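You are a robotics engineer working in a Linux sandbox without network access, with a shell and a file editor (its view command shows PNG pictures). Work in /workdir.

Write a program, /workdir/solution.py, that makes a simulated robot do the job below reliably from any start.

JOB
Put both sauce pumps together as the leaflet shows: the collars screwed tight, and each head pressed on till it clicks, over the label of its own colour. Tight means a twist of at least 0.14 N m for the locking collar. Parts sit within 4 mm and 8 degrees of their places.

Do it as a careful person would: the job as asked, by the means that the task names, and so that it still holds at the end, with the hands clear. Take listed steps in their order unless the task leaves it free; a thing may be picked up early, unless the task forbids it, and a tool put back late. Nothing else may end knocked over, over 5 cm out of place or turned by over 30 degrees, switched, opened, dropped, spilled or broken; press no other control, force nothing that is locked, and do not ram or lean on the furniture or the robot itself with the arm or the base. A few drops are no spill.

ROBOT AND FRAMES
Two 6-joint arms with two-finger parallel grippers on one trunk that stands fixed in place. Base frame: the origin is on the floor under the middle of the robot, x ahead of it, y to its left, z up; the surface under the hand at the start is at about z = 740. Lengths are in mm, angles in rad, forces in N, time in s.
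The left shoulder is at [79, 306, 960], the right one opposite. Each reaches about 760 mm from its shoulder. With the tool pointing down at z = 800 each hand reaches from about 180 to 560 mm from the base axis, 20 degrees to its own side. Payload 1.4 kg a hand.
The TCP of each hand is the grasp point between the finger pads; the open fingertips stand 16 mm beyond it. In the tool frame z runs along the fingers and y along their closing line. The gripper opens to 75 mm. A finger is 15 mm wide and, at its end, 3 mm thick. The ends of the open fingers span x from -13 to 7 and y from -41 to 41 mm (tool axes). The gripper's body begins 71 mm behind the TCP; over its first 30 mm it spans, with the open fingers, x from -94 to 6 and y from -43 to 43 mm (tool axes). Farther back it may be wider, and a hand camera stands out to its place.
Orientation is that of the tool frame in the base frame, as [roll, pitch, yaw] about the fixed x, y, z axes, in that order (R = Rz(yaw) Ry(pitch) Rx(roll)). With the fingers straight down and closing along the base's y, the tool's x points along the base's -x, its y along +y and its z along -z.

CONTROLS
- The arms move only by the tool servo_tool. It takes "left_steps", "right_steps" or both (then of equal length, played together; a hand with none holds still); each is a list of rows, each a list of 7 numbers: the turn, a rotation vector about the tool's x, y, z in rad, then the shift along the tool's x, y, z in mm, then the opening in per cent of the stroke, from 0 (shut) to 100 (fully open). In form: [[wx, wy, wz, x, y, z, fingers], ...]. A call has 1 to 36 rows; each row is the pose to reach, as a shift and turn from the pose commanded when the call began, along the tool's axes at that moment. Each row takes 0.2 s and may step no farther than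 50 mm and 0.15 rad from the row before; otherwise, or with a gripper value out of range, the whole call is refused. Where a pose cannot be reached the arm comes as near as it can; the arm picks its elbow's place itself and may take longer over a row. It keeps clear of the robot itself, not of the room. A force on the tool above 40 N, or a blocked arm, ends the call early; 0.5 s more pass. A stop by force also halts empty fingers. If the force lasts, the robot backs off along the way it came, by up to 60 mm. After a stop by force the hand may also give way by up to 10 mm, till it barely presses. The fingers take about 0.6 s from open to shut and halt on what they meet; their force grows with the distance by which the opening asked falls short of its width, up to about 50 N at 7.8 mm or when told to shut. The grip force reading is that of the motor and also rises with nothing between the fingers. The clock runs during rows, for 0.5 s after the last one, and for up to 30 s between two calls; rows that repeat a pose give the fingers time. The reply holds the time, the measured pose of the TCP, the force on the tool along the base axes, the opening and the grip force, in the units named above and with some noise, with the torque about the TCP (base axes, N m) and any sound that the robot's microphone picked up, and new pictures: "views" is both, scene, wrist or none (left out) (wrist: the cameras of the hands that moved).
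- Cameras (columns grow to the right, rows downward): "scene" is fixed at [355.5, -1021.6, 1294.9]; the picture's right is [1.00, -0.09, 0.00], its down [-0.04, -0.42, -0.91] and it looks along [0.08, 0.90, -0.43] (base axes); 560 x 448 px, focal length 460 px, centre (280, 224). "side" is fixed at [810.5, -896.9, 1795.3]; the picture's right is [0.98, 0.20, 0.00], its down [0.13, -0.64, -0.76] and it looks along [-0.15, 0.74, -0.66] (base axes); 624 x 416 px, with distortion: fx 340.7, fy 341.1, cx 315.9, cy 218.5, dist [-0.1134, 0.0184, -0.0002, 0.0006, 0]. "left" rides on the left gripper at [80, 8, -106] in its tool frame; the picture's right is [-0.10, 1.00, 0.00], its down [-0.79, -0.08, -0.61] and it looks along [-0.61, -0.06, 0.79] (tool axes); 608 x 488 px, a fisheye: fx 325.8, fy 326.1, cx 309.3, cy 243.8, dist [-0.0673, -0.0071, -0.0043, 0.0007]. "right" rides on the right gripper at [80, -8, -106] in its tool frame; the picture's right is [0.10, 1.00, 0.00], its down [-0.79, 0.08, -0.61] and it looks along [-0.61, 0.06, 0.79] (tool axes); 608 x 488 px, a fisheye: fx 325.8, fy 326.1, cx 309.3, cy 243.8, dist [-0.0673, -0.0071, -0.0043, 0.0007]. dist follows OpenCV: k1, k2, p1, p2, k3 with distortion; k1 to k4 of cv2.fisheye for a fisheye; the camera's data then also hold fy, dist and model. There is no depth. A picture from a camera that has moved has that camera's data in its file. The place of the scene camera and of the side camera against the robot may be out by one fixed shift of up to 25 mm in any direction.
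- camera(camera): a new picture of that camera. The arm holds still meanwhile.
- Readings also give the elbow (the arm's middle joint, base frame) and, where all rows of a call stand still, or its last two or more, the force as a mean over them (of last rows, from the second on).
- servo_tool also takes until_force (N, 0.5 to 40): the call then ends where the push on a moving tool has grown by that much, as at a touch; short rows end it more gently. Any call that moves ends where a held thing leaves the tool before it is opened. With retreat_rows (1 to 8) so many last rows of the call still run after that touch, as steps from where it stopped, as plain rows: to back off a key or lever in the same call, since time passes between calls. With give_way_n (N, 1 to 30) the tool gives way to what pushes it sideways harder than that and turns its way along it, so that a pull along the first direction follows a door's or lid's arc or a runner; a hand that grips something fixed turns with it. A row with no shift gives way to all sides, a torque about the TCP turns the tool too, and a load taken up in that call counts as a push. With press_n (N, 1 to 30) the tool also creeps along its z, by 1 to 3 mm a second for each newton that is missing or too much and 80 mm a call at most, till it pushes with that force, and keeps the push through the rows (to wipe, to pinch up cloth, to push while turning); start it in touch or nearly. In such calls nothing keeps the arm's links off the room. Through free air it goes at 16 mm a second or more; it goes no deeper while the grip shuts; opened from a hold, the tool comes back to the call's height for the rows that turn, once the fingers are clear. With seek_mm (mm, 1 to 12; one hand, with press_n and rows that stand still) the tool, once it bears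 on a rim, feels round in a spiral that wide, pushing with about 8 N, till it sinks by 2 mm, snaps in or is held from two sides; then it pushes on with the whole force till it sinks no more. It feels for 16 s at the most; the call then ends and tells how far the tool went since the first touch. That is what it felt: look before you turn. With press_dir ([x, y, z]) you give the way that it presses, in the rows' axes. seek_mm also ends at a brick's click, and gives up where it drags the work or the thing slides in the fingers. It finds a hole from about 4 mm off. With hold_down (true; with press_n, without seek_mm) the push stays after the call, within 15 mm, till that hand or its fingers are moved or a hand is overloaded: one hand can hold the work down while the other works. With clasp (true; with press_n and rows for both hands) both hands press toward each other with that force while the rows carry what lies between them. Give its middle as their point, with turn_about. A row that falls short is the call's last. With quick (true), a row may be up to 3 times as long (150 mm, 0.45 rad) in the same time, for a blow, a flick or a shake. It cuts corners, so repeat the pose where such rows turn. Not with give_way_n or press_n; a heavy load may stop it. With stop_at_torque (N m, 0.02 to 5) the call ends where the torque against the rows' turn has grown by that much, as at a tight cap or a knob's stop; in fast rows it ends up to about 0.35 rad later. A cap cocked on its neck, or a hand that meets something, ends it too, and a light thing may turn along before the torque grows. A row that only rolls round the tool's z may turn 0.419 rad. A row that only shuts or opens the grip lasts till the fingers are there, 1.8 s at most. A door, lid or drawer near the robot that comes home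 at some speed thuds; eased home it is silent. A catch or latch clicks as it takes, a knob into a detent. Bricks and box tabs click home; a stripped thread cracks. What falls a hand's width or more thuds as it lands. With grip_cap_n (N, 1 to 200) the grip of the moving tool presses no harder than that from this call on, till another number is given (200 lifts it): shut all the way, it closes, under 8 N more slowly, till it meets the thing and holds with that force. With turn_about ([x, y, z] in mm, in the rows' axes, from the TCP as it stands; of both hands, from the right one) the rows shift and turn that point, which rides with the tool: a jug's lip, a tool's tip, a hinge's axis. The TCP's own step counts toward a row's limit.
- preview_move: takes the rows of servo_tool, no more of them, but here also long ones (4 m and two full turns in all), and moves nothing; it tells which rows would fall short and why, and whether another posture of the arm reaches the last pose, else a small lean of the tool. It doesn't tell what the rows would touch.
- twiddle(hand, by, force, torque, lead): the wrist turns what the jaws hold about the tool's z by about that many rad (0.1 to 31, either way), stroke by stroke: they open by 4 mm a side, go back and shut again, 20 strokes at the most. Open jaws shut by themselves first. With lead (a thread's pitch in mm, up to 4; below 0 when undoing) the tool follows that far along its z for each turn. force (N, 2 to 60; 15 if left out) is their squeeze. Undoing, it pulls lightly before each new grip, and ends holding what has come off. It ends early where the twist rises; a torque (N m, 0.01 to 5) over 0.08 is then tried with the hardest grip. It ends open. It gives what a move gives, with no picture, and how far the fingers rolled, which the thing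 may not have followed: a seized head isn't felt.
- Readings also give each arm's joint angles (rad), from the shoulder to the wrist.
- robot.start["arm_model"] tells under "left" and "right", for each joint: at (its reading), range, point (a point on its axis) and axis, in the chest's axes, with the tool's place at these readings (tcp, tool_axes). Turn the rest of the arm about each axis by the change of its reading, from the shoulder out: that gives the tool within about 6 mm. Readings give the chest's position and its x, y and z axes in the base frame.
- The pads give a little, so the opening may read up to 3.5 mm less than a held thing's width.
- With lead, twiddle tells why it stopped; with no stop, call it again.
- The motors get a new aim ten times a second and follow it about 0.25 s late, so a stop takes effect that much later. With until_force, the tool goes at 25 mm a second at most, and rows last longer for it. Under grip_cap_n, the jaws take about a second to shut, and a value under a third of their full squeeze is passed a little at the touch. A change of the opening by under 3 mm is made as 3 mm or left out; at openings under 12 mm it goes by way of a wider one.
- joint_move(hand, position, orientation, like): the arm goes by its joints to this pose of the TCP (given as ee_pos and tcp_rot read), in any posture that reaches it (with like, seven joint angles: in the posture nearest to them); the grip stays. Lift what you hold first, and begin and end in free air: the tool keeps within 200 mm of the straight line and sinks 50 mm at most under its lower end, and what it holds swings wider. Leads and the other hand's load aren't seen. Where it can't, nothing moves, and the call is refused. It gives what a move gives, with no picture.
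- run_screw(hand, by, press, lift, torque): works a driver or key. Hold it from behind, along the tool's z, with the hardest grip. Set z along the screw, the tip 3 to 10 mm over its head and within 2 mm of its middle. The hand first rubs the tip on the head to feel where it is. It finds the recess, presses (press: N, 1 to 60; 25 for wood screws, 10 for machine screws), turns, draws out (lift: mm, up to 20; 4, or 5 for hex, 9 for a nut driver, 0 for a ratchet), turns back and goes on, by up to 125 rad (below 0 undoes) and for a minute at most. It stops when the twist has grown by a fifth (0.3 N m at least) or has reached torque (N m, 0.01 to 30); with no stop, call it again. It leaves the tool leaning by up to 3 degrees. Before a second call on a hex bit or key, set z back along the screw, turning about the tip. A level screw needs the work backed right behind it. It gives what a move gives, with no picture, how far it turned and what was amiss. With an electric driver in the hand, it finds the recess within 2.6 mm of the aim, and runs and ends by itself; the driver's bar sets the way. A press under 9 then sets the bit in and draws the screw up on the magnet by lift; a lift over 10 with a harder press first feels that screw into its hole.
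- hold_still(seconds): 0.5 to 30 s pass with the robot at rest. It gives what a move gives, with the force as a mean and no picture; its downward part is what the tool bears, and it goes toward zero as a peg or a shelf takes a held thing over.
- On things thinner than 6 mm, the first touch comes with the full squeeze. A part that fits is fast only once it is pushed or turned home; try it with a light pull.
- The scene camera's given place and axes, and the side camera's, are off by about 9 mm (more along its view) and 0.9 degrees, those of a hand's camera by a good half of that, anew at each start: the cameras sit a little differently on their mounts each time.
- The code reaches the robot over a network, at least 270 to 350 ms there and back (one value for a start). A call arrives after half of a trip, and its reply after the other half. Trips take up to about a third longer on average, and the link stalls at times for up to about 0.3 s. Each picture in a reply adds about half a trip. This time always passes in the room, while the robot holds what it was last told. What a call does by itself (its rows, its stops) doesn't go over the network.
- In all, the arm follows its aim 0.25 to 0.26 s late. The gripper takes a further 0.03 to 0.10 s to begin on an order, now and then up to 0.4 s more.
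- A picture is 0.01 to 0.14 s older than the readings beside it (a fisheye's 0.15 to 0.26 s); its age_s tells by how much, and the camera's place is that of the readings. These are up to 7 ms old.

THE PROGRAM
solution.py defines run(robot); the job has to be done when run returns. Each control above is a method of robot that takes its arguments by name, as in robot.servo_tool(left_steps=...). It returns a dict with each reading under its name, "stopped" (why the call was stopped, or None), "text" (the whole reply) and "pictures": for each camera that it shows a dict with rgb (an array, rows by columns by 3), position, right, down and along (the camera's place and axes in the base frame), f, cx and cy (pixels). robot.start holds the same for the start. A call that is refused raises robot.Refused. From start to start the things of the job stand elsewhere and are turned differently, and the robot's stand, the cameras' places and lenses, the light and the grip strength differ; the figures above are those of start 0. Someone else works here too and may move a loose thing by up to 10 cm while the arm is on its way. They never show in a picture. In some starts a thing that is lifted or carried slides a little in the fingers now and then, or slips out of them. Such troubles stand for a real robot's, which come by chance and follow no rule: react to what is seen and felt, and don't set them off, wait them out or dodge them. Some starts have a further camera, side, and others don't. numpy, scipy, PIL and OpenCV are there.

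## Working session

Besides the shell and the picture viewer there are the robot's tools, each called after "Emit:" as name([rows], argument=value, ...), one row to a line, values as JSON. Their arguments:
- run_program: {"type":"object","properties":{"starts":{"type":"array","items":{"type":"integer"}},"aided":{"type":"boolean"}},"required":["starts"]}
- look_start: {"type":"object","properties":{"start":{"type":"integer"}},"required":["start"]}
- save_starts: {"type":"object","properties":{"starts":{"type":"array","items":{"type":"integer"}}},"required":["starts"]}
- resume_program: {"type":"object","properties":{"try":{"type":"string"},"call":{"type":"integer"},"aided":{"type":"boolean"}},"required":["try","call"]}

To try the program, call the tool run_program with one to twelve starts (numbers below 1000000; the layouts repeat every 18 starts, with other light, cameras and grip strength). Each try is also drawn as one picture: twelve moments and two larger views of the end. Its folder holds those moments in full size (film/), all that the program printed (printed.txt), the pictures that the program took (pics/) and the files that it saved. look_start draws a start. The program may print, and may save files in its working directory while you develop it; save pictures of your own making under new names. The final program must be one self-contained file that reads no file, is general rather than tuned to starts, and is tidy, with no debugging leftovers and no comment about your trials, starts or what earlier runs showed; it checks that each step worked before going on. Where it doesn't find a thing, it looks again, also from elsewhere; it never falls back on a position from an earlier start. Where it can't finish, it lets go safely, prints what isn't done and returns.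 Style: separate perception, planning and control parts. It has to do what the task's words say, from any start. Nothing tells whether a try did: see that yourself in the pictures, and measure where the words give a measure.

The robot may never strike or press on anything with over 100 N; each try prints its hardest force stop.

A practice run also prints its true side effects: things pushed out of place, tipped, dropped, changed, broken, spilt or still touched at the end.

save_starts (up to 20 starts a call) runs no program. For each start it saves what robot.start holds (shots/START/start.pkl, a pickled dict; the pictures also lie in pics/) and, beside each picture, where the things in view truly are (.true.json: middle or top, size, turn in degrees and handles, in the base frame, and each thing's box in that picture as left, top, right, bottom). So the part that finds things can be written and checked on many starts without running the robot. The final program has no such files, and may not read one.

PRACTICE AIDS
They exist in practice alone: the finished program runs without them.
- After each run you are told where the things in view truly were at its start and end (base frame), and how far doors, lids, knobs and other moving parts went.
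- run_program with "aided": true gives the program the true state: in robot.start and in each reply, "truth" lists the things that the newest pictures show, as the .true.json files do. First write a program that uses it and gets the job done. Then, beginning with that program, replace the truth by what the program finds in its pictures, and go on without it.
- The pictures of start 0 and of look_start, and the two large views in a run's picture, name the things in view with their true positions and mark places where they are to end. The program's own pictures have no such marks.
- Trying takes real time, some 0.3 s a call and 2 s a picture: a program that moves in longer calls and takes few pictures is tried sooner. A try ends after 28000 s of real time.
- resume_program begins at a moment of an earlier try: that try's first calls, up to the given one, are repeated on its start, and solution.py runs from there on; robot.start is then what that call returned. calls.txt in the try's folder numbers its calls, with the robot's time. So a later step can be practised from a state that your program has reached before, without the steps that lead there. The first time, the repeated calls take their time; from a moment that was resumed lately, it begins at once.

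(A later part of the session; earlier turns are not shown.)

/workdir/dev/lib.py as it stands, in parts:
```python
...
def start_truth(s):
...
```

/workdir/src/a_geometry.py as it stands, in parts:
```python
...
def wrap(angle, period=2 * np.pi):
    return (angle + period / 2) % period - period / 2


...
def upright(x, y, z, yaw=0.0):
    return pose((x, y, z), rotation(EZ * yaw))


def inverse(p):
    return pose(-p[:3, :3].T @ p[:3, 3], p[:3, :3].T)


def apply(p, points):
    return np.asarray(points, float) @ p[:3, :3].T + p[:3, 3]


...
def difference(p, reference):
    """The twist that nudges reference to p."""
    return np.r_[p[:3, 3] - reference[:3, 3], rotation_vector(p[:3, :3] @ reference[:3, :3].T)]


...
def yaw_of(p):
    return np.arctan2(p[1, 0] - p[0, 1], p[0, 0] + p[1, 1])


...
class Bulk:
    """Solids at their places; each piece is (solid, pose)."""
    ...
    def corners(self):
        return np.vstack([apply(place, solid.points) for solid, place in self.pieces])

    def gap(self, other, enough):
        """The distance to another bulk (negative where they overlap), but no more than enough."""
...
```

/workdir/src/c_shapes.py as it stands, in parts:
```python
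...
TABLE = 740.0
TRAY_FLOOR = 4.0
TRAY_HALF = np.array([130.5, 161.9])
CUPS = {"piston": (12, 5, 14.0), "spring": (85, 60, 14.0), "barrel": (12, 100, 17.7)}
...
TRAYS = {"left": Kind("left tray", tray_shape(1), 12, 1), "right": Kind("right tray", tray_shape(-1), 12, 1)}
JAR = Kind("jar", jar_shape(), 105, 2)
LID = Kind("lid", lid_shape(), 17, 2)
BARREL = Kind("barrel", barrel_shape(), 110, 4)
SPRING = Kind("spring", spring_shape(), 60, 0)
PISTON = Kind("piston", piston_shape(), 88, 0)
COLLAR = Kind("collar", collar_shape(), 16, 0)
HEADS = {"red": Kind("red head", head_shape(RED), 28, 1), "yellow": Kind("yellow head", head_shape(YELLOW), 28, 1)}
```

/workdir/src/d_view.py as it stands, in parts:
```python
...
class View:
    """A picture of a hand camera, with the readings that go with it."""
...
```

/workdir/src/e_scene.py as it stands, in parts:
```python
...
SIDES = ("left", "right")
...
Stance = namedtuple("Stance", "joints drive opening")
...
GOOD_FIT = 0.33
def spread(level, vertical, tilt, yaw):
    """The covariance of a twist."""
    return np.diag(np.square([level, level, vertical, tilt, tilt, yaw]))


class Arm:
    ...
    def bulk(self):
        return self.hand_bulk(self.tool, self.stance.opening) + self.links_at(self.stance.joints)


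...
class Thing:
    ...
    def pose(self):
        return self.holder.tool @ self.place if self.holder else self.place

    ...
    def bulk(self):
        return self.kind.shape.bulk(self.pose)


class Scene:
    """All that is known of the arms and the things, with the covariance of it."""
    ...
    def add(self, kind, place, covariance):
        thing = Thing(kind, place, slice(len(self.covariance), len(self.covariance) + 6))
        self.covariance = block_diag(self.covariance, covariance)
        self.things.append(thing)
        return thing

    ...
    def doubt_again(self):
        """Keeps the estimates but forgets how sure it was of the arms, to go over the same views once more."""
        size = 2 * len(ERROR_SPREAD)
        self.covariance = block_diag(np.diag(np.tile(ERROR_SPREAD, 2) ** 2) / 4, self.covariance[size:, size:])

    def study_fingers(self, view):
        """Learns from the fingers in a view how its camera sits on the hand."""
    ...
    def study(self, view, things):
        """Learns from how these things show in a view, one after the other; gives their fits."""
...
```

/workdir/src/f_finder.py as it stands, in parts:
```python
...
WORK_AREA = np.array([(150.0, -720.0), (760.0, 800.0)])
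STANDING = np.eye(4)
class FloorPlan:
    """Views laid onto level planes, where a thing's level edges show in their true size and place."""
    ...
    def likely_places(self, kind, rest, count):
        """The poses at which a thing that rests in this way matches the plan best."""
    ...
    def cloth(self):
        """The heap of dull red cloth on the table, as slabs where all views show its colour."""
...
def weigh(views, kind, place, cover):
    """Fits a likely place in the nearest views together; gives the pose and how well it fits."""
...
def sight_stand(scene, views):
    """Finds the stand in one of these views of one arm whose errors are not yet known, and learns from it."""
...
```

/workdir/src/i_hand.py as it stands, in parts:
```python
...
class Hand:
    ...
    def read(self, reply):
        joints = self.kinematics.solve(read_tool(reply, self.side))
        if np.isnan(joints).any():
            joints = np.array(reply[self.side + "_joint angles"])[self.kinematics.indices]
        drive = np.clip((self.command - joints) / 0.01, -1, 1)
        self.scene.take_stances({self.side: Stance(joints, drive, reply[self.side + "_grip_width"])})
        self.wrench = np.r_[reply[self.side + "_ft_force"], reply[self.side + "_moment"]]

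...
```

```bash
cd /workdir && cat src/g_plan.py src/i_hand.py dev/x_survey.py dev/lib2.py dev/build.sh dev/truth.py
```

```text
# ======================================================================
# Planning: routes, lookouts and grips
# ======================================================================

ROBOT_BODY = Bulk((solid, np.eye(4)) for solid in (block((-200, -440, 835), (150, 440, 893), 30.0),
                                                   drum(75, 893, 1750, spacing=30.0)))
TRAVEL_MARGIN = 22.0
ARM_MARGIN = 28.0
LEEWAY = 0.05


class Snag(Exception):
    """A step did not go as planned."""


def outward(side):
    return 1 if side == "left" else -1


def tool_turn(azimuth, pitch, lean=0.0):
    """Fingers down, the camera behind them as seen along azimuth; pitch swings the fingers ahead."""
    return rotation(EZ * azimuth) @ rotation(-EY * pitch) @ rotation(EX * lean) @ FINGERS_DOWN


def posture(arm, radius, bearing, z, pitch=0.0, roll=0.0, lean=0.0):
    """The joints that put the tool at a radius and bearing from the arm's base; bearings grow outward."""
    bearing, roll, lean = (angle * outward(arm.side) for angle in (bearing, roll, lean))
    position = arm.kinematics.base * (1, 1, 0) + (radius * np.cos(bearing), radius * np.sin(bearing), z)
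    return arm.kinematics.solve(pose(position, tool_turn(bearing, pitch, lean) @ rotation(-EZ * roll)))


def parked(arm):
    return posture(arm, 280, 0.35, 1010, 0.15)


def survey_postures(arm):
    return [posture(arm, *numbers) for numbers in (
        (265, 0.45, 975, -0.1, 0.0, 0.0), (375, 0.55, 1000, 0.15, -0.4, 0.1), (430, 0.05, 1000, 0.35, 0.3, 0.0),
        (270, -0.1, 975, -0.08, -0.3, 0.15), (330, -0.4, 1000, 0.1, 0.8, -0.2), (440, -0.55, 1000, 0.3, -0.3, 0.0),
        (400, -0.95, 1010, 0.3, 0.2, -0.1), (290, -0.9, 990, 0.0, -0.2, 0.1))]


class Space:
    """The room that one arm has to move in, with what it carries."""

    def __init__(self, scene, arm, ignored=(), with_other_arm=True):
        self.arm = arm
        self.things = Bulk(scene.clutter.pieces + [piece for thing in scene.things for piece in thing.bulk().pieces
                                                   if not (thing.holder is arm or thing.lost or thing in ignored)])
        self.other_arm = Bulk(piece for other in scene.arms.values() if other is not arm and with_other_arm
                              for piece in other.bulk().pieces)
        self.load = [(solid, thing.place) for thing in scene.things if thing.holder is arm
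                     for solid in thing.kind.shape.solids]
        self.far_edge = far_edge(scene)

    def clearance(self, joints, opening, enough=TRAVEL_MARGIN):
        """The least gap between the arm in that posture and all else, but no more than enough."""
        tool = self.arm.tool_at(joints)
        hand, links = self.arm.hand_bulk(tool, opening), self.arm.links_at(joints)
        body = Bulk(hand.pieces[2 * len(FINGER):] + links.pieces[1:])
        hand = hand + Bulk((solid, tool @ place) for solid, place in self.load)
        enough = min(enough, body.lowest() - TABLE - TRAY_FLOOR, hand.lowest() - TABLE + 6)
        if self.far_edge is not None:
            enough = min(enough, -(hand.corners() @ self.far_edge[:3]).max() - self.far_edge[3])
        enough = (hand + Bulk(links.pieces[1:])).gap(self.things, enough)
        enough = hand.gap(ROBOT_BODY, enough + 10) - 10
        return (hand + links).gap(self.other_arm, enough + ARM_MARGIN) - ARM_MARGIN

    def raised(self, joints, rise):
        """The posture with the tool higher, and nearer the base if it has to be."""
        tool = self.arm.tool_at(joints)
        inward = unit((self.arm.kinematics.base - tool[:3, 3]) * (1, 1, 0))
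        options = self.arm.joints_for(np.array([shifted(tool, EZ * rise + inward * back) for back in range(0, 260, 20)]))
        usable = self.arm.kinematics.leeway(options) > min(LEEWAY, self.arm.kinematics.leeway(joints))
        return options[usable.argmax()] if usable.any() else joints

    def route(self, goal, opening):
        """Postures from where the arm is to the goal, as clear of everything as its two ends allow."""
        start = self.arm.stance.joints
        ends = [(self.arm.tool_at(joints)[:3, 3], self.clearance(joints, opening)) for joints in (start, goal)]
        ways = [[start, goal]] + [[start, self.raised(start, up), self.raised(goal, down), goal]
                                  for up, down in ((40, 40), (100, 20), (20, 100), (100, 100), (180, 180))]
        drawn_in = [np.r_[joints[0], parked(self.arm)[1:5], joints[5]] for joints in (start, goal)]
        ways += [[start, self.raised(start, rise), *drawn_in, self.raised(goal, rise), goal] for rise in (60, 160)]
        best, least = None, 12.0
        for way in ways:
            path, shortfall = through(way, 0.035), 0.0
            for joints in path[1:-1]:
                position = self.arm.tool_at(joints)[:3, 3]
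                need = min(TRAVEL_MARGIN, *(gap - 2 + 0.25 * np.linalg.norm(position - end) for end, gap in ends))
                shortfall = max(shortfall, need - self.clearance(joints, opening, need))
                if shortfall >= least:
                    break
            if shortfall < least:
                best, least = path, shortfall
            if least < 0.1:
                break
        if best is None:
            raise Snag(f"the {self.arm.side} arm has no clear route")
        return best

    def lookouts(self, point, opening, worth, count, nearest=130.0):
        """Clear postures from which the arm's camera has the point in sight, the worthiest first.

        worth rates the vectors from the point to the camera.
        """
        arm, chance, size = self.arm, np.random.default_rng(1), 30000
        heights, azimuths = chance.uniform(0.1, 1.0, size), chance.uniform(-np.pi, np.pi, size)
        offsets = np.c_[np.sqrt(1 - heights ** 2)[:, None] * np.c_[np.cos(azimuths), np.sin(azimuths)], heights]
        offsets *= chance.uniform(nearest, 380, (size, 1))
        along = unit(np.c_[chance.uniform(-1.6, 1.6, (size, 2)), -np.ones(size)])
        across = unit(np.cross(along, np.c_[chance.normal(size=(size, 2)), np.zeros(size)]))
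        tools = np.tile(np.eye(4), (size, 1, 1))
        tools[:, :3, :3] = np.stack([np.cross(across, along), across, along], -1)
        tools[:, :3, 3] = point + offsets - tools[:, :3, :3] @ arm.eye[:3, 3]
        seen = np.einsum("nij,ni->nj", tools[:, :3, :3], point - tools[:, :3, 3])
        arm.lens.camera = arm.eye
        joints = arm.joints_for(tools)
        usable = np.flatnonzero(arm.lens.in_frame(arm.lens.project(seen), 75) & (arm.kinematics.leeway(joints) > 0.12))
        usable = usable[~gripper_bulk(np.eye(4), opening).hides(arm.eye[:3, 3], seen[usable], 16)]
        found = []
        for k in usable[np.argsort(-worth(offsets[usable]))][:400]:
            if all(np.linalg.norm(offsets[k] - offsets[other]) > 45 for other in found):
                if self.clearance(joints[k], opening) >= TRAVEL_MARGIN - 4:
                    found.append(k)
            if len(found) == count:
                break
        return list(joints[found])


def through(postures, step):
    """A dense path through some postures."""
    path = [postures[0]]
    for start, end in zip(postures, postures[1:]):
        path.extend(np.linspace(start, end, 1 + max(1, int(np.ceil(np.abs(end - start).max() / step))))[1:])
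    return path


def tray_corners(tray):
    return apply(tray.pose, np.c_[rounded_rectangle(*TRAY_HALF), np.zeros(4)])


def far_edge(scene):
    """The plane behind the trays, leaning back like the leaflet that stands there."""
    trays = [thing for thing in scene.things if thing.kind in TRAYS.values()]
    if len(trays) < 2:
        return None
    away = unit(np.cross(trays[0].pose[:3, 3] - trays[1].pose[:3, 3], EZ))
    away *= np.sign(away[0])
    reach = max((tray_corners(tray) @ away).max() for tray in trays) + 90
    normal = unit(away - 0.4 * EZ)
    return np.r_[normal, -normal @ (away * reach + EZ * TABLE)]


# ======================================================================
# Control: moving soft arms whose joints stick
# ======================================================================

# A moving joint trails its command by its friction, which grows with its load, and by what its weight pulls.
LAG = np.array([7.2, 7.8, 18.3, 19.5, 17.0, 14.3]) / 1000
LAG_BY_LOAD = np.array([0, 1.94, 0, 0, 8.0, 0]) / 1000
DROOP = np.array([0.3, -1.9, -23.6, 1.2, 0, 0.3]) / 1000
DROOP_BY_LOAD = np.array([0, -0.1, 4.0, -5.0, -3.0, 0]) / 1000
STIFFNESS = np.array([80.0, 80.0, 80.0, 12.0, 10.0, 10.0])
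LANDING_SCATTER = 0.0018
JOINT_SETS = np.array(list(itertools.product((False, True), repeat=6)))


class Hand:
    """Drives one arm and its gripper. Rows count from the last command, so that is kept track of."""

    def __init__(self, robot, scene, side):
        self.robot, self.scene, self.side = robot, scene, side
        self.arm = scene.arms[side]
        self.kinematics = self.arm.kinematics
        self.command = self.kinematics.first_joints.copy()
        self.command_known = True
        self.opening = FULL_OPENING
        self.learnt_lag = np.zeros((2, 6))
        self.wrench = np.zeros(6)

    @property
    def joints(self):
        return self.arm.stance.joints

    def lag(self, joints, ways):
        """How far the command must be ahead of joints that turn these ways (-1, 0 or 1)."""
        load = self.kinematics.gravity(joints)
        learnt = (self.learnt_lag[0] * (1 - ways) + self.learnt_lag[1] * (1 + ways)) / 2
        return DROOP + DROOP_BY_LOAD * load + ways * (LAG + LAG_BY_LOAD * np.abs(load)) + learnt

    def _learn_lag(self, ways):
        miss = np.clip(self.command - self.joints - self.lag(self.joints, ways), -0.012, 0.012)
        self.learnt_lag += 0.45 * miss * np.array([ways < 0, ways > 0])
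        self.learnt_lag = np.clip(self.learnt_lag, -0.02, 0.02)

    def read(self, reply):
        joints = self.kinematics.solve(read_tool(reply, self.side))
        if np.isnan(joints).any():
            joints = np.array(reply[self.side + "_joint angles"])[self.kinematics.indices]
        drive = np.clip((self.command - joints) / 0.01, -1, 1)
        self.scene.take_stances({self.side: Stance(joints, drive, reply[self.side + "_grip_width"])})
        self.wrench = np.r_[reply[self.side + "_ft_force"], reply[self.side + "_moment"]]

    def play(self, commands, rest=1, **options):
        """Sends commanded postures as rows, and holds the last one for some more."""
        rows = [self.command]
        for command in commands:
            move = difference(self.kinematics.tool(command), self.kinematics.tool(rows[-1]))
            parts = int(np.ceil(max(np.linalg.norm(move[:3]) / 45, np.linalg.norm(move[3:]) / 0.135, 0.01)))
            rows.extend(np.linspace(rows[-1], command, parts + 1)[1:])
        rows = np.clip(rows[1:] + rows[-1:] * rest, *(self.kinematics.range + (0.005, -0.005)).T)
        for first in range(0, len(rows), 36):
            back = inverse(self.kinematics.tool(self.command))
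            moves = [back @ self.kinematics.tool(row) for row in rows[first:first + 36]]
            steps = [[*rotation_vector(move[:3, :3]), *move[:3, 3], self.opening / FULL_OPENING * 100] for move in moves]
            reply = self.robot.servo_tool(**{self.side + "_steps": np.array(steps).tolist()}, **options)
            self.command = rows[first:first + 36][-1]
            self.read(reply)
            if reply["stopped"] or "out of reach" in reply["text"]:
                self.command, self.command_known = self.joints + self.lag(self.joints, np.zeros(6)), False
                raise Snag(f"the {self.side} arm stopped: {reply['stopped'] or 'out of reach'}")
        return reply

    def follow(self, path, pace=1.0, free=True):
        """Moves through a dense path of postures; at pace 1 the tool goes some 170 mm a second."""
        path = np.array(path)
        tools = [self.kinematics.tool(joints) for joints in path]
        moves = np.array([difference(b, a) for a, b in zip(tools, tools[1:])])
        rows = np.maximum(np.linalg.norm(moves[:, :3], axis=1) / 34, np.abs(np.diff(path, axis=0)).max(1) / 0.1) / pace
        rows = np.r_[0, np.cumsum(rows + 1e-6)]
        times = np.linspace(0, 1, 3 + int(1.25 * rows[-1]))
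        times = rows[-1] * (times - 0.1 * np.sin(2 * np.pi * times))
        path = np.array([np.interp(times, rows, angles) for angles in path.T]).T
        ways, turned, commands = np.zeros(6), path[0], [self.command]
        for joints in path[1:]:
            moving = np.abs(joints - turned) > 0.002
            ways, turned = np.where(moving, np.sign(joints - turned), ways), np.where(moving, joints, turned)
            commands.append(np.where(ways != 0, joints + self.lag(joints, ways), commands[-1]))
        self.play(commands[1:], rest=2)
        if free:
            self._learn_lag(ways)

    def regain_command(self):
        """After a stop the command is not known; a move by the joints, in free air, sets it anew."""
        if not self.command_known:
            tool = self.kinematics.tool(self.joints)
            roll, pitch = np.arctan2(tool[2, 1], tool[2, 2]), -np.arcsin(tool[2, 0])
            reply = self.robot.joint_move(hand=self.side, position=tool[:3, 3].tolist(),
                                          orientation=[roll, pitch, np.arctan2(tool[1, 0], tool[0, 0])])
            self.command, self.command_known = self.joints.copy(), True
            self.read(reply)

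    def travel(self, goal, pace=1.0):
        """Goes to a posture by a clear route."""
        if np.abs(goal - self.joints).max() > 0.02:
            self.follow(Space(self.scene, self.arm).route(goal, self.opening), pace)
        self.regain_command()

    def slide(self, target, pace=0.4, free=True):
        """Moves the tool in a straight line to a true pose."""
        twist = difference(target, self.arm.tool)
        shares = np.linspace(0, 1, 2 + int(max(np.linalg.norm(twist[:3]) / 4, np.linalg.norm(twist[3:]) / 0.03)))
        path = self.arm.joints_for(np.array([nudged(self.arm.tool, twist * share) for share in shares]))
        path = path[:np.r_[self.kinematics.leeway(path[1:]) > -0.12, False].argmin() + 1]
        if len(path) < 2 or np.isnan(path).any():
            raise Snag(f"the {self.side} arm cannot reach there")
        self.follow(path - path[0] + self.joints, pace, free)

    def miss(self, target, point):
        """The twist about a point of the tool that would bring the tool to a pose."""
        return about(point - self.arm.tool[:3, 3]) @ difference(target, self.arm.tool)

    def correct(self, target, point, weights, free=True):
        """One small move toward a pose, by those joints whose move promises to do more good than harm."""
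        wanted = weights * self.miss(target, point)
        rates = weights[:, None] * (about(point) @ self.arm.joint_rates())
        options = []
        for chosen in JOINT_SETS:
            used = rates * chosen
            turns = np.linalg.solve(used.T @ used + np.eye(6), used.T @ wanted)
            options.append((((wanted - used @ turns) ** 2).sum() + ((LANDING_SCATTER * used) ** 2).sum(), turns * chosen))
        turns = min(options, key=lambda option: option[0])[1]
        ways = np.sign(turns)
        if not ways.any():
            return False
        drive = np.clip(self.lag(self.joints, ways) / 0.01, -1, 1)
        goal = self.joints + turns - self.arm.errors[PLAY] * (drive - self.arm.stance.drive)
        self.play([np.where(ways != 0, goal + self.lag(goal, ways), self.command)])
        if free:
            self._learn_lag(ways)
        return True

    def settle(self, target, point=None, within=0.8, upright_weight=1.0, tries=8):
        """Corrects till the given point of the tool (in its frame) is within so many mm of its target."""
        weights = np.array([1, 1, upright_weight, 35, 35, 35])
        for _ in range(tries):
            place = self.arm.tool[:3, 3] if point is None else apply(self.arm.tool, point)
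            if np.linalg.norm(weights * self.miss(target, place)) < within or not self.correct(target, place, weights):
                break

    def relax(self):
        """Takes the push out of the joints without moving them."""
        self.play([self.joints + self.lag(self.joints, np.zeros(6))], rest=0)

    def set_opening(self, opening, **options):
        self.opening = min(opening, FULL_OPENING)
        return self.play([self.command], rest=4, **options)

    def picture(self):
        reply = self.robot.camera(camera=self.side)
        view = View(reply["pictures"][self.side], self.side, self.scene.stances())
        self.scene.aim(view)
        return view

import pickle
def run(robot):
    scene=Scene(robot.start);H={s:Hand(robot,scene,s) for s in SIDES};out=[]
    for s in SIDES: H[s].travel(parked(H[s].arm))
    for s in SIDES:
        for q in survey_postures(H[s].arm):
            H[s].travel(q); r=robot.camera(camera=s)
            out.append((r['pictures'][s],s,{k:tuple(v) for k,v in scene.stances().items()},q-H[s].joints))
        H[s].travel(parked(H[s].arm))
    pickle.dump((robot.start,out),open('survey.pkl','wb'))
    print(np.round(np.std([o[3] for o in out],0)*1000,1))
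import sys,pickle,json,glob,time,os
sys.path.insert(0,'/workdir/dev')
exec(compile(''.join(open(f).read() for f in sorted(glob.glob('/workdir/src/*.py'))),'SRC','exec'))
from plot import plot,grid
np.set_printoptions(precision=2,suppress=True,linewidth=170)
exec(open('/workdir/dev/truth.py').read())
def draw(v,items,sc=1.5,box=None,gamma=0.7,text=''):
    im=(255*(v.rgb[:,:,::-1]/255.)**gamma).astype(np.uint8)
    box=box or (0,0,608,488)
    im=cv2.resize(im[box[1]:box[3],box[0]:box[2]],None,fx=sc,fy=sc,interpolation=cv2.INTER_CUBIC)
    for uv in items:
      for u in uv:
        cv2.circle(im,tuple((((u-box[:2]+.5)*sc-.5)*8).astype(int)),7 if sc>2 else 4,(0,255,0),-1,cv2.LINE_AA,3)
    cv2.putText(im,text,(3,14),0,.5,(0,255,255))
    return im
def outlines(sc,v,things=None):
    return [Outline(v,t.kind.shape,t.pose,sc.cover(v.side,t)).pixels for t in things or sc.things]
#!/bin/bash
# usage: build.sh [extra files appended]
cd /workdir; cat src/*.py "$@" > solution.py; python -c "import ast;ast.parse(open('solution.py').read())" && wc -l solution.py
KN={'sauce pump stand':STAND,'sauce jar':JAR,'jar lid':LID,'pump barrel':BARREL,'pump spring':SPRING,'pump piston':PISTON,'locking collar':COLLAR,'yellow pump head':HEADS['yellow'],'red pump head':HEADS['red'],'left sauce pump tray':TRAYS['left'],'right sauce pump tray':TRAYS['right']}
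def truth_poses(things):
    out=[]
    for t in things:
        if t['name'] not in KN: continue
        p=upright(*t['centre'][:2],t['foot_top_z'][0],np.radians(t['yaw']))
        if 'head' in t['name']: p=p@pose((0,22,0))
        out.append((KN[t['name']],p))
    return out
def start_truth(s):
    import glob,json
    seen={}
    for f in sorted(glob.glob(f'/workdir/shots/{s%18}/pics/*.true.json')):
        for t in json.load(open(f))['things']: seen[(t['name'],tuple(t['centre']))]=t
    out=truth_poses(seen.values())
    sy=[p for n,p in out if n is STAND][0][1,3]
    for nm,sg in (('left',1),('right',-1)):
        if not any(n is TRAYS[nm] for n,p in out):
            pi=[p for n,p in out if n is PISTON and (p[1,3]-sy)*sg>0][0]
            out.append((TRAYS[nm],pi@pose((-12*sg,-5,-4))))
    return sorted(out,key=lambda x:(x[0] is not STAND,'tray' not in x[0].name))
```

View /workdir/start0/pics/000_scene.png

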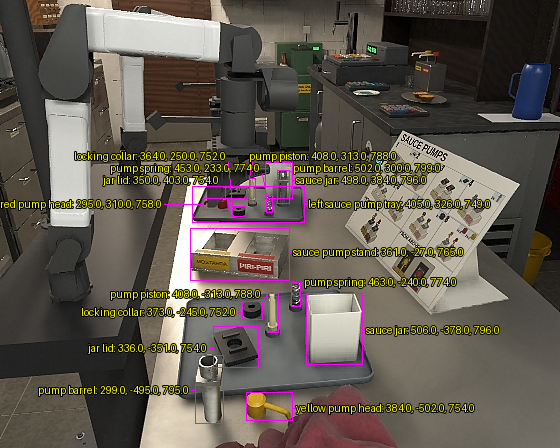

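```bash
cd /workdir && ls v | head -50; ls runs/011_start0; cat dev/plot.py; cat dev/t16.py; ls shots/0/pics
```

```text
a.jpg
a.png
b.jpg
b.png
sc0.jpg
sc1.jpg
calls.txt
film
film.png
pics
printed.txt
solution.py
survey.pkl
import numpy as np, cv2
COL=[(255,0,0),(0,0,255),(0,160,0),(200,0,200),(0,140,255),(140,140,0)]
def plot(series,w=400,h=300,title='',lines=True):
    im=np.full((h,w,3),255,np.uint8)
    X=np.concatenate([np.asarray(s[0],float) for s in series]);Y=np.concatenate([np.asarray(s[1],float) for s in series])
    x0,x1,y0,y1=X.min(),X.max()+1e-9,Y.min(),Y.max()+1e-9
    f=lambda x,y:(int(30+(x-x0)/(x1-x0)*(w-40)),int(h-20-(y-y0)/(y1-y0)*(h-40)))
    if y0<0<y1: cv2.line(im,f(x0,0),f(x1,0),(200,200,200))
    if x0<0<x1: cv2.line(im,f(0,y0),f(0,y1),(200,200,200))
    for i,s in enumerate(series):
        P=[f(x,y) for x,y in zip(s[0],s[1])]
        for j,p in enumerate(P):
            cv2.circle(im,p,2,COL[i%6],-1)
            if j and lines: cv2.line(im,P[j-1],p,COL[i%6],1)
    for t,p in ((f'{title}  ymax {y1:.3g}',(2,12)),(f'ymin {y0:.3g}  x {x0:.3g}..{x1:.3g}',(2,h-4))): cv2.putText(im,t,p,0,0.42,(0,0,0))
    return im
def grid(ims,n):
    h=max(i.shape[0] for i in ims);w=max(i.shape[1] for i in ims)
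    ims=[cv2.copyMakeBorder(i,0,h-i.shape[0],0,w-i.shape[1],0) for i in ims]
    while len(ims)%n: ims.append(np.zeros_like(ims[0]))
    return np.vstack([np.hstack(ims[r:r+n]) for r in range(0,len(ims),n)])
exec(open('/workdir/dev/lib2.py').read())
O=pickle.load(open('dev/views0.pkl','rb'))+pickle.load(open('dev/views1.pkl','rb'))
cams,B,D,intr=pickle.load(open('dev/ba.pkl','rb'))
Q={}
for st in (0,4,15):
  d=pickle.load(open(f'shots/{st}/start.pkl','rb'));sc=Scene(d);T=start_truth(st)
  for k,p in T: sc.add(k,p,spread(1,.3,.003,.01))
  for side in SIDES:
    E=[];t=time.time()
    for i,(o,c) in enumerate([(o,c) for o,c in zip(O,cams) if o['st']==st and o['side']==side][:16]):
        v=View(o['pic'],side,{side:Stance(o['l']['qm'],np.clip((o['l']['qc']-o['l']['qm'])/.01,-1,1),75)})
        if i<3: f=sc.study_fingers(v);print('fingers',round(f.quality,2),sc.arms[side].errors[MOUNT][:3],end=' ')
        sc.aim(v);e0=difference(v.camera,c);F=sc.study(v,sc.things);e1=difference(v.camera,c)
        E.append([np.linalg.norm(e0[:3]),np.linalg.norm(e1[:3]),57*np.linalg.norm(e1[3:])])
        for th,f in F.items():
            if f.extent: Q.setdefault(th.kind.name,[]).append(f.quality)
    print();print(st,side,round(time.time()-t,1));print(np.array(E).T.round(1))
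  print([(t.kind.name,difference(t.pose,p)[:3].round(1).tolist()) for t,(k,p) in zip(sc.things,T)])
for k,q in Q.items(): print(k,len(q),np.percentile(q,[2,10,25,50,90]))
000_left.json
000_left.png
000_left.true.json
000_right.json
000_right.png
000_right.true.json
000_scene.json
000_scene.png
000_scene.true.json
000_side.json
000_side.png
000_side.true.json
```

```bash
cd /workdir && cat > dev/t19.py <<'EOF'
exec(open('/workdir/dev/lib2.py').read())
def load(s):
    st,out=pickle.load(open(glob.glob(f'/workdir/runs/0*_start{s}/survey.pkl')[-1],'rb'))
    sc=Scene(st)
    views=[View(p,side,{k:Stance(*v) for k,v in stn.items()}) for p,side,stn,_ in out]
    return sc,views
if __name__=='__main__':
  for s in map(int,sys.argv[1:]):
    sc,views=load(s);T=start_truth(s);t0=time.time()
    for side in SIDES:
        vs=[v for v in views if v.side==side]
        print([round(sc.study_fingers(v).quality,2) for v in vs[:2]],end=' ')
        stand=sight_stand(sc,vs)
        print(side,stand and difference(stand.pose,T[0][1]),round(time.time()-t0,1))
        print([round(sc.study(v,[stand])[stand].quality,2) for v in vs])
    print(s,difference(stand.pose,T[0][1]))
EOF
export OMP_NUM_THREADS=1 OPENBLAS_NUM_THREADS=1; python dev/t19.py 0 1 2 3 4 5 6 7 8
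```

```text
[np.float64(0.88), np.float64(0.92)] left [ 6.98 -1.73 -0.    0.   -0.   -0.01] 2.5
[np.float64(0.85), 0.0, 0.0, np.float64(0.79), np.float64(0.68), np.float64(0.66), np.float64(0.68), np.float64(0.66)]
[np.float64(0.91), np.float64(0.95)] right [-3.48 -4.35 -0.   -0.   -0.   -0.01] 5.1
[np.float64(0.91), np.float64(0.96), 0.0, np.float64(0.8), np.float64(0.81), np.float64(0.78), np.float64(0.73), np.float64(0.81)]
0 [-7.6  -5.74  0.   -0.    0.   -0.01]
[np.float64(0.93), np.float64(0.86)] left [ 6.62  0.32  0.    0.    0.   -0.  ] 2.5
[np.float64(0.85), np.float64(0.9), np.float64(0.82), np.float64(0.77), np.float64(0.71), np.float64(0.74), np.float64(0.76), np.float64(0.71)]
[np.float64(0.88), np.float64(0.84)] right [ 5.45 -1.36 -0.   -0.    0.    0.  ] 5.1
[np.float64(0.91), 0.0, 0.0, np.float64(0.86), np.float64(0.83), np.float64(0.83), np.float64(0.79), np.float64(0.83)]
1 [ 6.28  0.43 -0.   -0.    0.    0.  ]
[np.float64(0.94), np.float64(0.93)] left [ -1.61 -16.02  -0.    -0.     0.    -0.04] 2.2
[np.float64(0.63), np.float64(0.66), np.float64(0.67), np.float64(0.68), np.float64(0.65), np.float64(0.63), np.float64(0.66), np.float64(0.68)]
[np.float64(0.95), np.float64(0.97)] right [-8.1   1.2   0.    0.    0.    0.01] 4.6
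[np.float64(0.74), 0.0, 0.0, np.float64(0.81), np.float64(0.73), np.float64(0.73), np.float64(0.74), np.float64(0.79)]
2 [-6.83  2.72 -0.    0.    0.    0.01]
[np.float64(0.95), np.float64(0.91)] left [ 3.81 -0.02 -0.   -0.    0.    0.02] 2.2
[np.float64(0.81), np.float64(0.89), np.float64(0.8), np.float64(0.77), np.float64(0.85), np.float64(0.82), np.float64(0.91), np.float64(0.87)]
[np.float64(0.92), np.float64(0.92)] right [-0.63  0.12  0.    0.    0.    0.01] 4.6
[0.0, 0.0, 0.0, np.float64(0.7), np.float64(0.86), np.float64(0.78), np.float64(0.77), np.float64(0.68)]
3 [ 1.24  1.07 -0.    0.    0.    0.01]
[np.float64(0.95), np.float64(0.87)] left [-4.71 -6.19 -0.   -0.   -0.    0.03] 2.3
[np.float64(0.83), 0.0, 0.0, np.float64(0.81), np.float64(0.73), np.float64(0.8), np.float64(0.67), np.float64(0.69)]
[np.float64(0.89), np.float64(0.91)] right [-3.73 -0.74 -0.    0.    0.    0.  ] 4.7
[np.float64(0.87), 0.0, 0.0, np.float64(0.8), np.float64(0.8), np.float64(0.82), np.float64(0.81), np.float64(0.81)]
4 [-1.9   0.34 -0.    0.    0.    0.  ]
[np.float64(0.92), np.float64(0.88)] left [-6.01 -1.26 -0.   -0.    0.   -0.  ] 2.2
[np.float64(0.79), np.float64(0.84), np.float64(0.86), np.float64(0.78), np.float64(0.69), np.float64(0.73), np.float64(0.87), np.float64(0.77)]
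[np.float64(0.92), np.float64(0.92)] right [-4.72  1.99 -0.   -0.    0.    0.02] 4.6
[np.float64(0.98), 0.0, 0.0, np.float64(0.86), np.float64(0.88), np.float64(0.85), np.float64(0.89), np.float64(0.87)]
5 [-3.1   6.06 -0.    0.    0.    0.02]
[np.float64(0.93), np.float64(0.9)] left [ 9.49  3.76 -0.    0.    0.    0.01] 2.1
[np.float64(0.72), 0.0, 0.0, np.float64(0.65), np.float64(0.72), np.float64(0.71), np.float64(0.63), np.float64(0.69)]
[np.float64(0.83), np.float64(0.89)] right [ 9.21  1.81 -0.    0.    0.    0.01] 4.6
[0.0, 0.0, 0.0, np.float64(0.65), np.float64(0.71), np.float64(0.58), np.float64(0.62), np.float64(0.58)]
6 [ 9.45  1.65 -0.    0.    0.    0.01]
[np.float64(0.98), np.float64(0.95)] left [-3.75 -3.22 -0.   -0.    0.   -0.02] 2.4
[np.float64(0.81), np.float64(0.89), 0.0, np.float64(0.83), np.float64(0.77), np.float64(0.65), np.float64(0.88), np.float64(0.76)]
[np.float64(0.96), np.float64(0.92)] right [-0.76 -1.33 -0.    0.    0.    0.  ] 4.9
[0.0, 0.0, 0.0, np.float64(0.84), np.float64(0.95), np.float64(0.83), np.float64(0.79), np.float64(0.84)]
7 [-1.42 -3.08  0.    0.    0.   -0.  ]
[np.float64(0.95), np.float64(0.87)] left [-2.82 -6.33 -0.    0.   -0.   -0.01] 2.4
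[np.float64(0.8), np.float64(0.88), np.float64(0.87), np.float64(0.77), np.float64(0.85), np.float64(0.71), np.float64(0.8), np.float64(0.72)]
[np.float64(0.88), np.float64(0.96)] right [-1.29 -2.3   0.    0.    0.   -0.  ] 4.9
[np.float64(0.84), 0.0, 0.0, np.float64(0.8), np.float64(0.87), np.float64(0.73), np.float64(0.74), np.float64(0.85)]
8 [ 1.31 -2.42  0.   -0.    0.   -0.  ]
```

```bash
cd /workdir && cat > dev/t20.py <<'EOF'
exec(open('/workdir/dev/t19.py').read().split("if __name__")[0])
for s in map(int,sys.argv[1:]):
    sc,views=load(s);T=start_truth(s);t0=time.time()
    by={side:[v for v in views if v.side==side] for side in SIDES}
    for side,vs in by.items():
        for v in vs[:2]: sc.study_fingers(v)
        stand=sight_stand(sc,vs)
        for v in vs: sc.study(v,[stand])
    for side,vs in by.items():
        for v in vs: sc.study(v,[stand])
        kind=TRAYS[side];tp=[p for k,p in T if k is kind][0]
        c=FloorPlan(vs,cell=4.0).likely_places(kind,STANDING,3)
        for p in c:
          for flip in (0,np.pi):
            p2=upright(*p[:2,3],TABLE,yaw_of(p)+flip)
            p3,q=weigh(vs,kind,p2,stand.bulk())
            print(s,side,difference(p2,tp),difference(p3,tp),round(q,2),round(time.time()-t0,1))
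EOF
export OMP_NUM_THREADS=1 OPENBLAS_NUM_THREADS=1; python dev/t20.py 0 1 2 
```

```text
0 left [-7.   -2.    0.    0.    0.   -0.02] [-3.51 -4.27  3.82 -0.    0.02 -0.  ] 0.73 6.4
0 left [-7.   -2.    0.    0.    0.    3.12] [-3.88 -4.46  5.76  0.03  0.    3.14] 0.59 6.7
0 left [-99.    10.     0.     0.     0.     0.03] [-97.98   9.52   6.69  -0.01   0.01  -0.  ] 0.39 7.0
0 left [-99.    10.     0.     0.     0.    -3.11] [-96.59   9.06   6.85   0.01   0.01   3.14] 0.37 7.2
0 left [-35.    26.     0.     0.     0.     1.58] [-30.87  31.58   0.18  -0.01   0.04   1.57] 0.32 7.5
0 left [-35.    26.     0.     0.     0.    -1.56] [-29.27  32.16   6.4   -0.01   0.01  -1.57] 0.34 7.8
0 right [-13.    -3.     0.     0.     0.    -0.01] [-9.68 -7.02  0.12 -0.01  0.01 -0.01] 0.77 8.5
0 right [-13.    -3.     0.     0.     0.     3.13] [-9.6  -7.11  0.59  0.02  0.01  3.13] 0.61 8.8
0 right [-101.     -3.      0.      0.      0.     -0.01] [-101.96   -5.79    0.91   -0.01    0.     -0.01] 0.43 9.0
0 right [-101.     -3.      0.      0.      0.      3.13] [-98.79  -6.41   1.72   0.01  -0.01   3.13] 0.38 9.3
0 right [-41.   -27.     0.     0.     0.     1.54] [-41.85 -30.49  -4.29  -0.03   0.04   1.56] 0.27 9.6
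0 right [-41.  -27.    0.    0.    0.   -1.6] [-41.94 -30.62  -4.52  -0.04  -0.03  -1.58] 0.25 9.9
1 left [7.   3.   0.   0.   0.   0.04] [ 4.64  2.12  2.26 -0.01  0.01  0.  ] 0.65 6.4
1 left [ 7.   3.   0.   0.   0.  -3.1] [ 7.27  1.85  1.05 -0.01  0.   -3.14] 0.57 6.6
1 left [-89.     3.     0.     0.     0.     0.04] [-86.12   6.32   2.05   0.     0.     0.  ] 0.37 6.9
1 left [-89.    3.    0.    0.    0.   -3.1] [-84.65   6.41   2.09  -0.01  -0.    -3.14] 0.32 7.2
1 left [-29.    27.     0.     0.     0.     1.59] [-24.85  35.01   0.52  -0.01   0.03   1.57] 0.32 7.5
1 left [-29.    27.     0.     0.     0.    -1.55] [-24.55  35.19   1.02  -0.02  -0.01  -1.57] 0.34 7.7
1 right [7.62 4.72 0.   0.   0.   0.04] [ 7.73 -1.15  2.57 -0.02  0.01  0.  ] 0.54 8.5
1 right [ 7.62  4.72  0.    0.    0.   -3.1 ] [ 7.69 -1.36  2.5  -0.02 -0.02 -3.14] 0.47 8.7
1 right [-76.38   4.72   0.     0.     0.     0.04] [-75.61   2.46   2.65  -0.02   0.01   0.  ] 0.26 9.0
1 right [-76.38   4.72   0.     0.     0.    -3.1 ] [-76.84   2.8    3.28   0.    -0.02  -3.14] 0.25 9.3
1 right [  31.62 -239.28    0.      0.      0.      2.17] [  31.28 -239.61   -0.54   -0.01    0.01    2.2 ] 0.17 9.6
1 right [  31.62 -239.28    0.      0.      0.     -0.97] [  31.78 -236.16    1.27    0.03   -0.01   -1.03] 0.14 9.8
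2 left [-7.38 -1.72  0.    0.    0.   -0.01] [-9.66  2.82 -0.37 -0.01  0.    0.  ] 0.68 5.9
2 left [-7.38 -1.72  0.    0.    0.    3.13] [-9.6   2.83 -0.3  -0.   -0.02 -3.14] 0.57 6.2
2 left [-103.38   -5.72    0.      0.      0.      0.04] [-100.54   -3.46   -1.53    0.01   -0.      0.01] 0.37 6.4
2 left [-103.38   -5.72    0.      0.      0.     -3.11] [-98.96  -3.18  -2.03   0.     0.01  -3.14] 0.33 6.7
2 left [   8.62 -629.72    0.      0.      0.     -0.01] [   6.06 -635.1     7.09   -0.02    0.01   -0.07] 0.5 6.9
2 left [   8.62 -629.72    0.      0.      0.      3.13] [   6.53 -641.33    5.16    0.01    0.01    3.08] 0.5 7.2
2 right [-8.    3.    0.    0.    0.    0.01] [-5.71 -0.63 -0.52 -0.01  0.    0.  ] 0.73 7.8
2 right [-8.    3.    0.    0.    0.   -3.14] [-4.91 -0.72 -2.86 -0.   -0.   -3.14] 0.59 8.1
2 right [-36.   -25.     0.     0.     0.     1.59] [-37.29 -31.19  -1.39  -0.01   0.02   1.57] 0.43 8.4
2 right [-36.   -25.     0.     0.     0.    -1.55] [-36.22 -30.6   -2.77  -0.02  -0.02  -1.57] 0.41 8.6
2 right [-108.      3.      0.      0.      0.     -0.14] [-102.54    0.34   -1.52   -0.      0.01    0.01] 0.28 8.9
2 right [-108.    3.    0.    0.    0.    3.] [-110.03    1.13   -4.1    -0.02   -0.02    3.14] 0.24 9.1
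```

```bash
cd /workdir && cat >> src/f_finder.py <<'EOF'


def trays_of(scene):
    return [thing for thing in scene.things if thing.kind in TRAYS.values()]


def floor_at(scene, point):
    """The height of the tray's floor or the table there."""
    in_tray = any((np.abs(apply(inverse(tray.pose), point)[:2]) < TRAY_HALF).all() for tray in trays_of(scene))
    return TABLE + TRAY_FLOOR * in_tray


def cup_places(scene, kind):
    if kind.name not in CUPS:
        return []
    x, y, _ = CUPS[kind.name]
    return [tray.pose @ pose((x if tray.kind is TRAYS["left"] else -x, y, TRAY_FLOOR)) for tray in trays_of(scene)]


def standing(scene, place):
    return upright(*place[:2, 3], floor_at(scene, place[:3, 3]), yaw_of(place))


def find_trays(scene, views, stand):
    for side, kind in TRAYS.items():
        own = [view for view in views if view.side == side]
        area = WORK_AREA.copy()
        area[SIDES.index(side), 1] = stand.pose[1, 3]
        places = [upright(*place[:2, 3], TABLE, yaw_of(place) + flip) for flip in (0, np.pi)
                  for place in FloorPlan(own, area, 4.0).likely_places(kind, STANDING, 2)]
        place, quality = max((weigh(own, kind, place, stand.bulk()) for place in places), key=lambda found: found[1])
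        if quality > GOOD_FIT:
            scene.add(kind, upright(*place[:2, 3], TABLE, yaw_of(place)), spread(4, 0.05, 0.0003, 0.02))


def find_parts(scene, plan, kind, count):
    """The best places for so many parts of a kind, apart from the things that are known."""
    known = [thing for thing in scene.things if not thing.lost]
    cover = Bulk(piece for thing in known for piece in thing.bulk().pieces) + scene.clutter
    taken = Bulk(piece for thing in known if thing not in trays_of(scene) for piece in thing.bulk().pieces)
    places = [standing(scene, place) for place in plan.likely_places(kind, STANDING, 3 * count + 3)]
    weighed = [weigh(plan.views, kind, place, cover) for place in places + cup_places(scene, kind)
               if kind.shape.bulk(place).gap(taken, 0) > -3]
    found = []
    for place, quality in sorted(weighed, key=lambda entry: -entry[1]):
        if kind.shape.bulk(place).gap(taken, 0) > -3:
            found.append((standing(scene, place), quality))
            taken = taken + kind.shape.bulk(place)
    return found
EOF
cat > dev/t21.py <<'EOF'
exec(open('/workdir/dev/t19.py').read().split("if __name__")[0])
for s in map(int,sys.argv[1:]):
    sc,views=load(s);T=start_truth(s);t0=time.time()
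    by={side:[v for v in views if v.side==side] for side in SIDES}
    for side,vs in by.items():
        for v in vs[:2]: sc.study_fingers(v)
        stand=sight_stand(sc,vs)
        for v in vs: sc.study(v,[stand])
    find_trays(sc,views,stand)
    for v in views: sc.study(v,sc.things)
    sc.doubt_again()
    for side,vs in by.items():
        for v in vs[:2]: sc.study_fingers(v)
    for v in views: sc.study(v,sc.things)
    G=stand.pose@inverse(T[0][1])
    print('START',s,round(time.time()-t0,1),[difference(t.pose,G@p)[[0,1,5]] for t in sc.things for k,p in T if k is t.kind])
    plan=FloorPlan(views)
    for kind,n in ((JAR,2),(LID,2),(BARREL,2),(HEADS['red'],1),(HEADS['yellow'],1),(COLLAR,2),(PISTON,2),(SPRING,2)):
        F=find_parts(sc,plan,kind,n);o=[]
        for p,q in F[:n+2]:
            d=min((difference(p,G@tp) for k,tp in T if k is kind),key=lambda d:np.linalg.norm(d[:3]))
            o.append('%.2f(%.0f,%.0f)'%(q,np.linalg.norm(d[:3]),57*wrap(d[5],2*np.pi/kind.folds) if kind.folds else 0))
        for p,q in F[:n]: sc.add(kind,p,spread(2,.1,.002,.05))
        print('  ',kind.name,*o,end=';')
    print(round(time.time()-t0,1))
    sc.clutter=plan.cloth();print('   cloth',len(sc.clutter.pieces),sc.clutter.pieces and (sc.clutter.corners().min(0),sc.clutter.corners().max(0)))
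    pickle.dump((sc,views),open(f'/tmp/sc{s}.pkl','wb')) if 0 else 0
EOF
export OMP_NUM_THREADS=1 OPENBLAS_NUM_THREADS=1; (python dev/t21.py 0 1 2 3 > /tmp/a.txt 2>&1 & python dev/t21.py 4 5 6 7 8 > /tmp/b.txt 2>&1; wait); cat /tmp/a.txt /tmp/b.txt
```

```text
START 0 9.4 [array([ 0., -0.,  0.]), array([0.03, 1.2 , 0.01]), array([ 0.72, -0.42, -0.  ])]
   jar 0.82(4,0) 0.78(3,-0) 0.65(6,-0) 0.47(17,89);   lid 0.69(3,0) 0.66(1,-0) 0.39(23,-89) 0.39(22,0);   barrel 0.79(2,-1) 0.57(3,1) 0.56(3,2) 0.32(30,34);   red head 0.83(2,0) 0.80(801,157) 0.22(887,99);   yellow head 0.82(2,-1) 0.20(598,98) 0.19(182,-10);   collar 0.87(0,0) 0.87(2,0) 0.00(148,0) 0.00(88,0);   piston 0.76(2,0) 0.76(1,0) 0.75(1,0) 0.75(2,0);   spring 0.80(1,0) 0.80(1,0) 0.79(1,0) 0.78(1,0);32.5
   cloth 80 (array([ 294., -720.,  740.]), array([ 544.5, -526.5,  920. ]))
START 1 8.1 [array([ 0., -0., -0.]), array([-0.07,  0.56,  0.  ]), array([-1.26, -0.98,  0.01])]
   jar 0.79(1,-0) 0.67(1,0) 0.43(19,-89) 0.33(30,1);   lid 0.77(1,0) 0.69(2,0) 0.44(21,0) 0.43(21,90);   barrel 0.63(1,1) 0.63(1,-0) 0.59(1,0) 0.31(317,-23);   red head 0.82(1,0) 0.74(830,-129) 0.28(407,96);   yellow head 0.78(4,1) 0.25(645,37) 0.00(829,130);   collar 0.86(1,0) 0.80(2,0) 0.30(330,0) 0.26(330,0);   piston 0.76(1,0) 0.76(1,0) 0.69(3,0) 0.68(3,0);   spring 0.81(2,0) 0.79(1,0) 0.79(1,0) 0.79(3,0);32.8
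   cloth 92 (array([ 342., -720.,  740.]), array([ 631.5, -490.5,  920. ]))
START 2 8.9 [array([ 0.,  0., -0.]), array([-0.5 , -0.08, -0.  ]), array([-0.97, -1.06, -0.  ])]
   jar 0.79(1,0) 0.72(2,-1) 0.47(20,-89) 0.35(385,-89);   lid 0.72(1,-0) 0.71(2,0) 0.39(22,-89) 0.31(18,-87);   barrel 0.69(1,1) 0.59(0,0) 0.58(0,-0) 0.53(4,-37);   red head 0.83(579,118) 0.79(2,-0) 0.23(412,75);   yellow head 0.73(580,-119) 0.18(515,130) 0.15(122,91);   collar 0.89(1,0) 0.84(1,0) 0.00(85,0) 0.00(147,0);   piston 0.76(1,0) 0.72(2,0) 0.70(1,0) 0.70(1,0);   spring 0.83(2,0) 0.82(2,0) 0.76(1,0) 0.75(1,0);35.8
   cloth 84 (array([ 357., -720.,  740.]), array([ 631.5, -432. ,  920. ]))
START 3 8.9 [array([-0.,  0.,  0.]), array([ 2.82,  0.75, -0.01]), array([-3.48,  0.43, -0.01])]
   jar 0.79(2,-1) 0.30(270,-80) 0.30(433,-58) 0.24(194,-3);   lid 0.78(4,-0) 0.75(1,-0) 0.54(20,89) 0.41(20,-0);   barrel 0.70(4,-0) 0.69(4,1) 0.60(7,-4) 0.36(190,-0);   red head 0.86(3,-0) 0.80(635,-135) 0.15(90,-136);   yellow head 0.83(3,0) 0.17(659,-1) 0.13(131,-103);   collar 0.90(2,0) 0.84(3,0) 0.00(84,0) 0.00(96,0);   piston 0.79(4,0) 0.79(4,0) 0.74(3,0) 0.74(3,0);   spring 0.82(4,0) 0.81(4,0) 0.81(3,0) 0.79(2,0);32.7
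   cloth 83 (array([ 357., -552.,  740.]), array([ 631.5, -346.5,  920. ]))
START 4 9.0 [array([-0.,  0.,  0.]), array([-0.17,  0.34, -0.  ]), array([-0.33, -1.74,  0.  ])]
   jar 0.79(2,-0) 0.71(3,-1) 0.43(18,89) 0.43(16,89);   lid 0.75(2,-0) 0.65(2,0) 0.43(23,-0) 0.40(22,89);   barrel 0.70(2,0) 0.69(2,0) 0.61(1,-1) 0.61(1,-1);   red head 0.85(0,-0) 0.81(789,6) 0.26(612,-81);   yellow head 0.86(4,-0) 0.28(459,-90) 0.23(614,-120);   collar 0.86(2,0) 0.85(1,0) 0.18(205,0) 0.00(89,0);   piston 0.75(1,0) 0.74(1,0) 0.73(2,0) 0.72(2,0);   spring 0.83(1,0) 0.83(1,0) 0.79(2,0) 0.77(2,0);33.9
   cloth 96 (array([ 306., -720.,  740.]), array([ 562.5, -495. ,  920. ]))
START 5 8.2 [array([0., 0., 0.]), array([ 0.74,  0.66, -0.01]), array([-0.77, -1.07, -0.  ])]
   jar 0.78(3,-1) 0.74(3,-0) 0.42(18,88) 0.24(235,-22);   lid 0.80(1,-1) 0.67(1,-0) 0.35(19,89) 0.25(224,1);   barrel 0.66(1,0) 0.65(1,0) 0.60(2,1) 0.59(2,2);   red head 0.86(1,-1) 0.79(645,-18) 0.28(653,-106);   yellow head 0.82(2,-1) 0.23(490,-115) 0.20(381,71);   collar 0.87(1,0) 0.83(1,0) 0.00(87,0) 0.00(151,0);   piston 0.75(2,0) 0.74(2,0) 0.74(2,0) 0.73(2,0);   spring 0.82(3,0) 0.81(2,0) 0.78(1,0) 0.78(1,0);34.2
   cloth 91 (array([ 310.5, -694.5,  740. ]), array([ 583.5, -445.5,  920. ]))
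START 6 9.5 [array([ 0.,  0., -0.]), array([ 3.24,  1.03, -0.01]), array([-2.58, -0.15, -0.02])]
   jar 0.79(6,-1) 0.61(3,-2) 0.35(24,89) 0.18(72,-88);   lid 0.65(3,-1) 0.54(3,-1) 0.41(26,-0) 0.33(18,88);   barrel 0.47(4,-1) 0.47(2,-0) 0.43(4,2) 0.26(287,-33);   red head 0.84(3,-1) 0.75(575,39) 0.20(403,-123);   yellow head 0.78(3,-0) 0.18(569,-160) 0.18(474,39);   collar 0.81(2,0) 0.75(2,0) 0.31(336,0) 0.00(83,0);   piston 0.69(3,0) 0.68(3,0) 0.68(3,0) 0.67(3,0);   spring 0.77(4,0) 0.76(3,0) 0.76(4,0) 0.71(4,0);35.8
   cloth 95 (array([ 264., -720.,  740.]), array([ 514.5, -483. ,  920. ]))
START 7 8.5 [array([ 0., -0., -0.]), array([ 0.02, -1.25,  0.  ]), array([ 1.28,  0.76, -0.  ])]
   jar 0.86(1,-1) 0.72(2,-0) 0.46(18,89) 0.35(162,1);   lid 0.72(2,1) 0.72(0,0) 0.55(22,-89) 0.31(512,-57);   barrel 0.67(0,-2) 0.64(3,1) 0.61(3,-0) 0.30(182,-1);   red head 0.81(2,0) 0.78(642,-119) 0.27(380,94);   yellow head 0.80(1,0) 0.24(588,21) 0.15(509,-151);   collar 0.86(1,0) 0.85(2,0) 0.00(95,0) 0.00(90,0);   piston 0.69(1,0) 0.69(1,0) 0.69(1,0) 0.68(1,0);   spring 0.81(2,0) 0.80(2,0) 0.80(1,0) 0.79(1,0);33.1
   cloth 75 (array([ 253.5, -555. ,  740. ]), array([ 493.5, -348. ,  920. ]))
START 8 7.9 [array([0., 0., 0.]), array([-0.99,  0.75,  0.01]), array([ 2.33, -1.8 ,  0.  ])]
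   jar 0.84(3,1) 0.76(5,-0) 0.28(241,78);   lid 0.70(3,1) 0.61(3,0) 0.36(23,-89) 0.35(429,76);   barrel 0.61(6,3) 0.57(2,1) 0.57(2,2) 0.28(89,10);   red head 0.86(1,1) 0.81(544,-12) 0.21(443,-139);   yellow head 0.84(3,0) 0.21(514,-126) 0.17(407,61);   collar 0.87(1,0) 0.82(2,0) 0.29(345,0) 0.00(149,0);   piston 0.75(1,0) 0.75(1,0) 0.69(3,0) 0.68(3,0);   spring 0.82(1,0) 0.82(1,0) 0.80(3,0) 0.80(3,0);29.9
   cloth 89 (array([ 250.5, -720. ,  740. ]), array([ 504. , -496.5,  920. ]))
```

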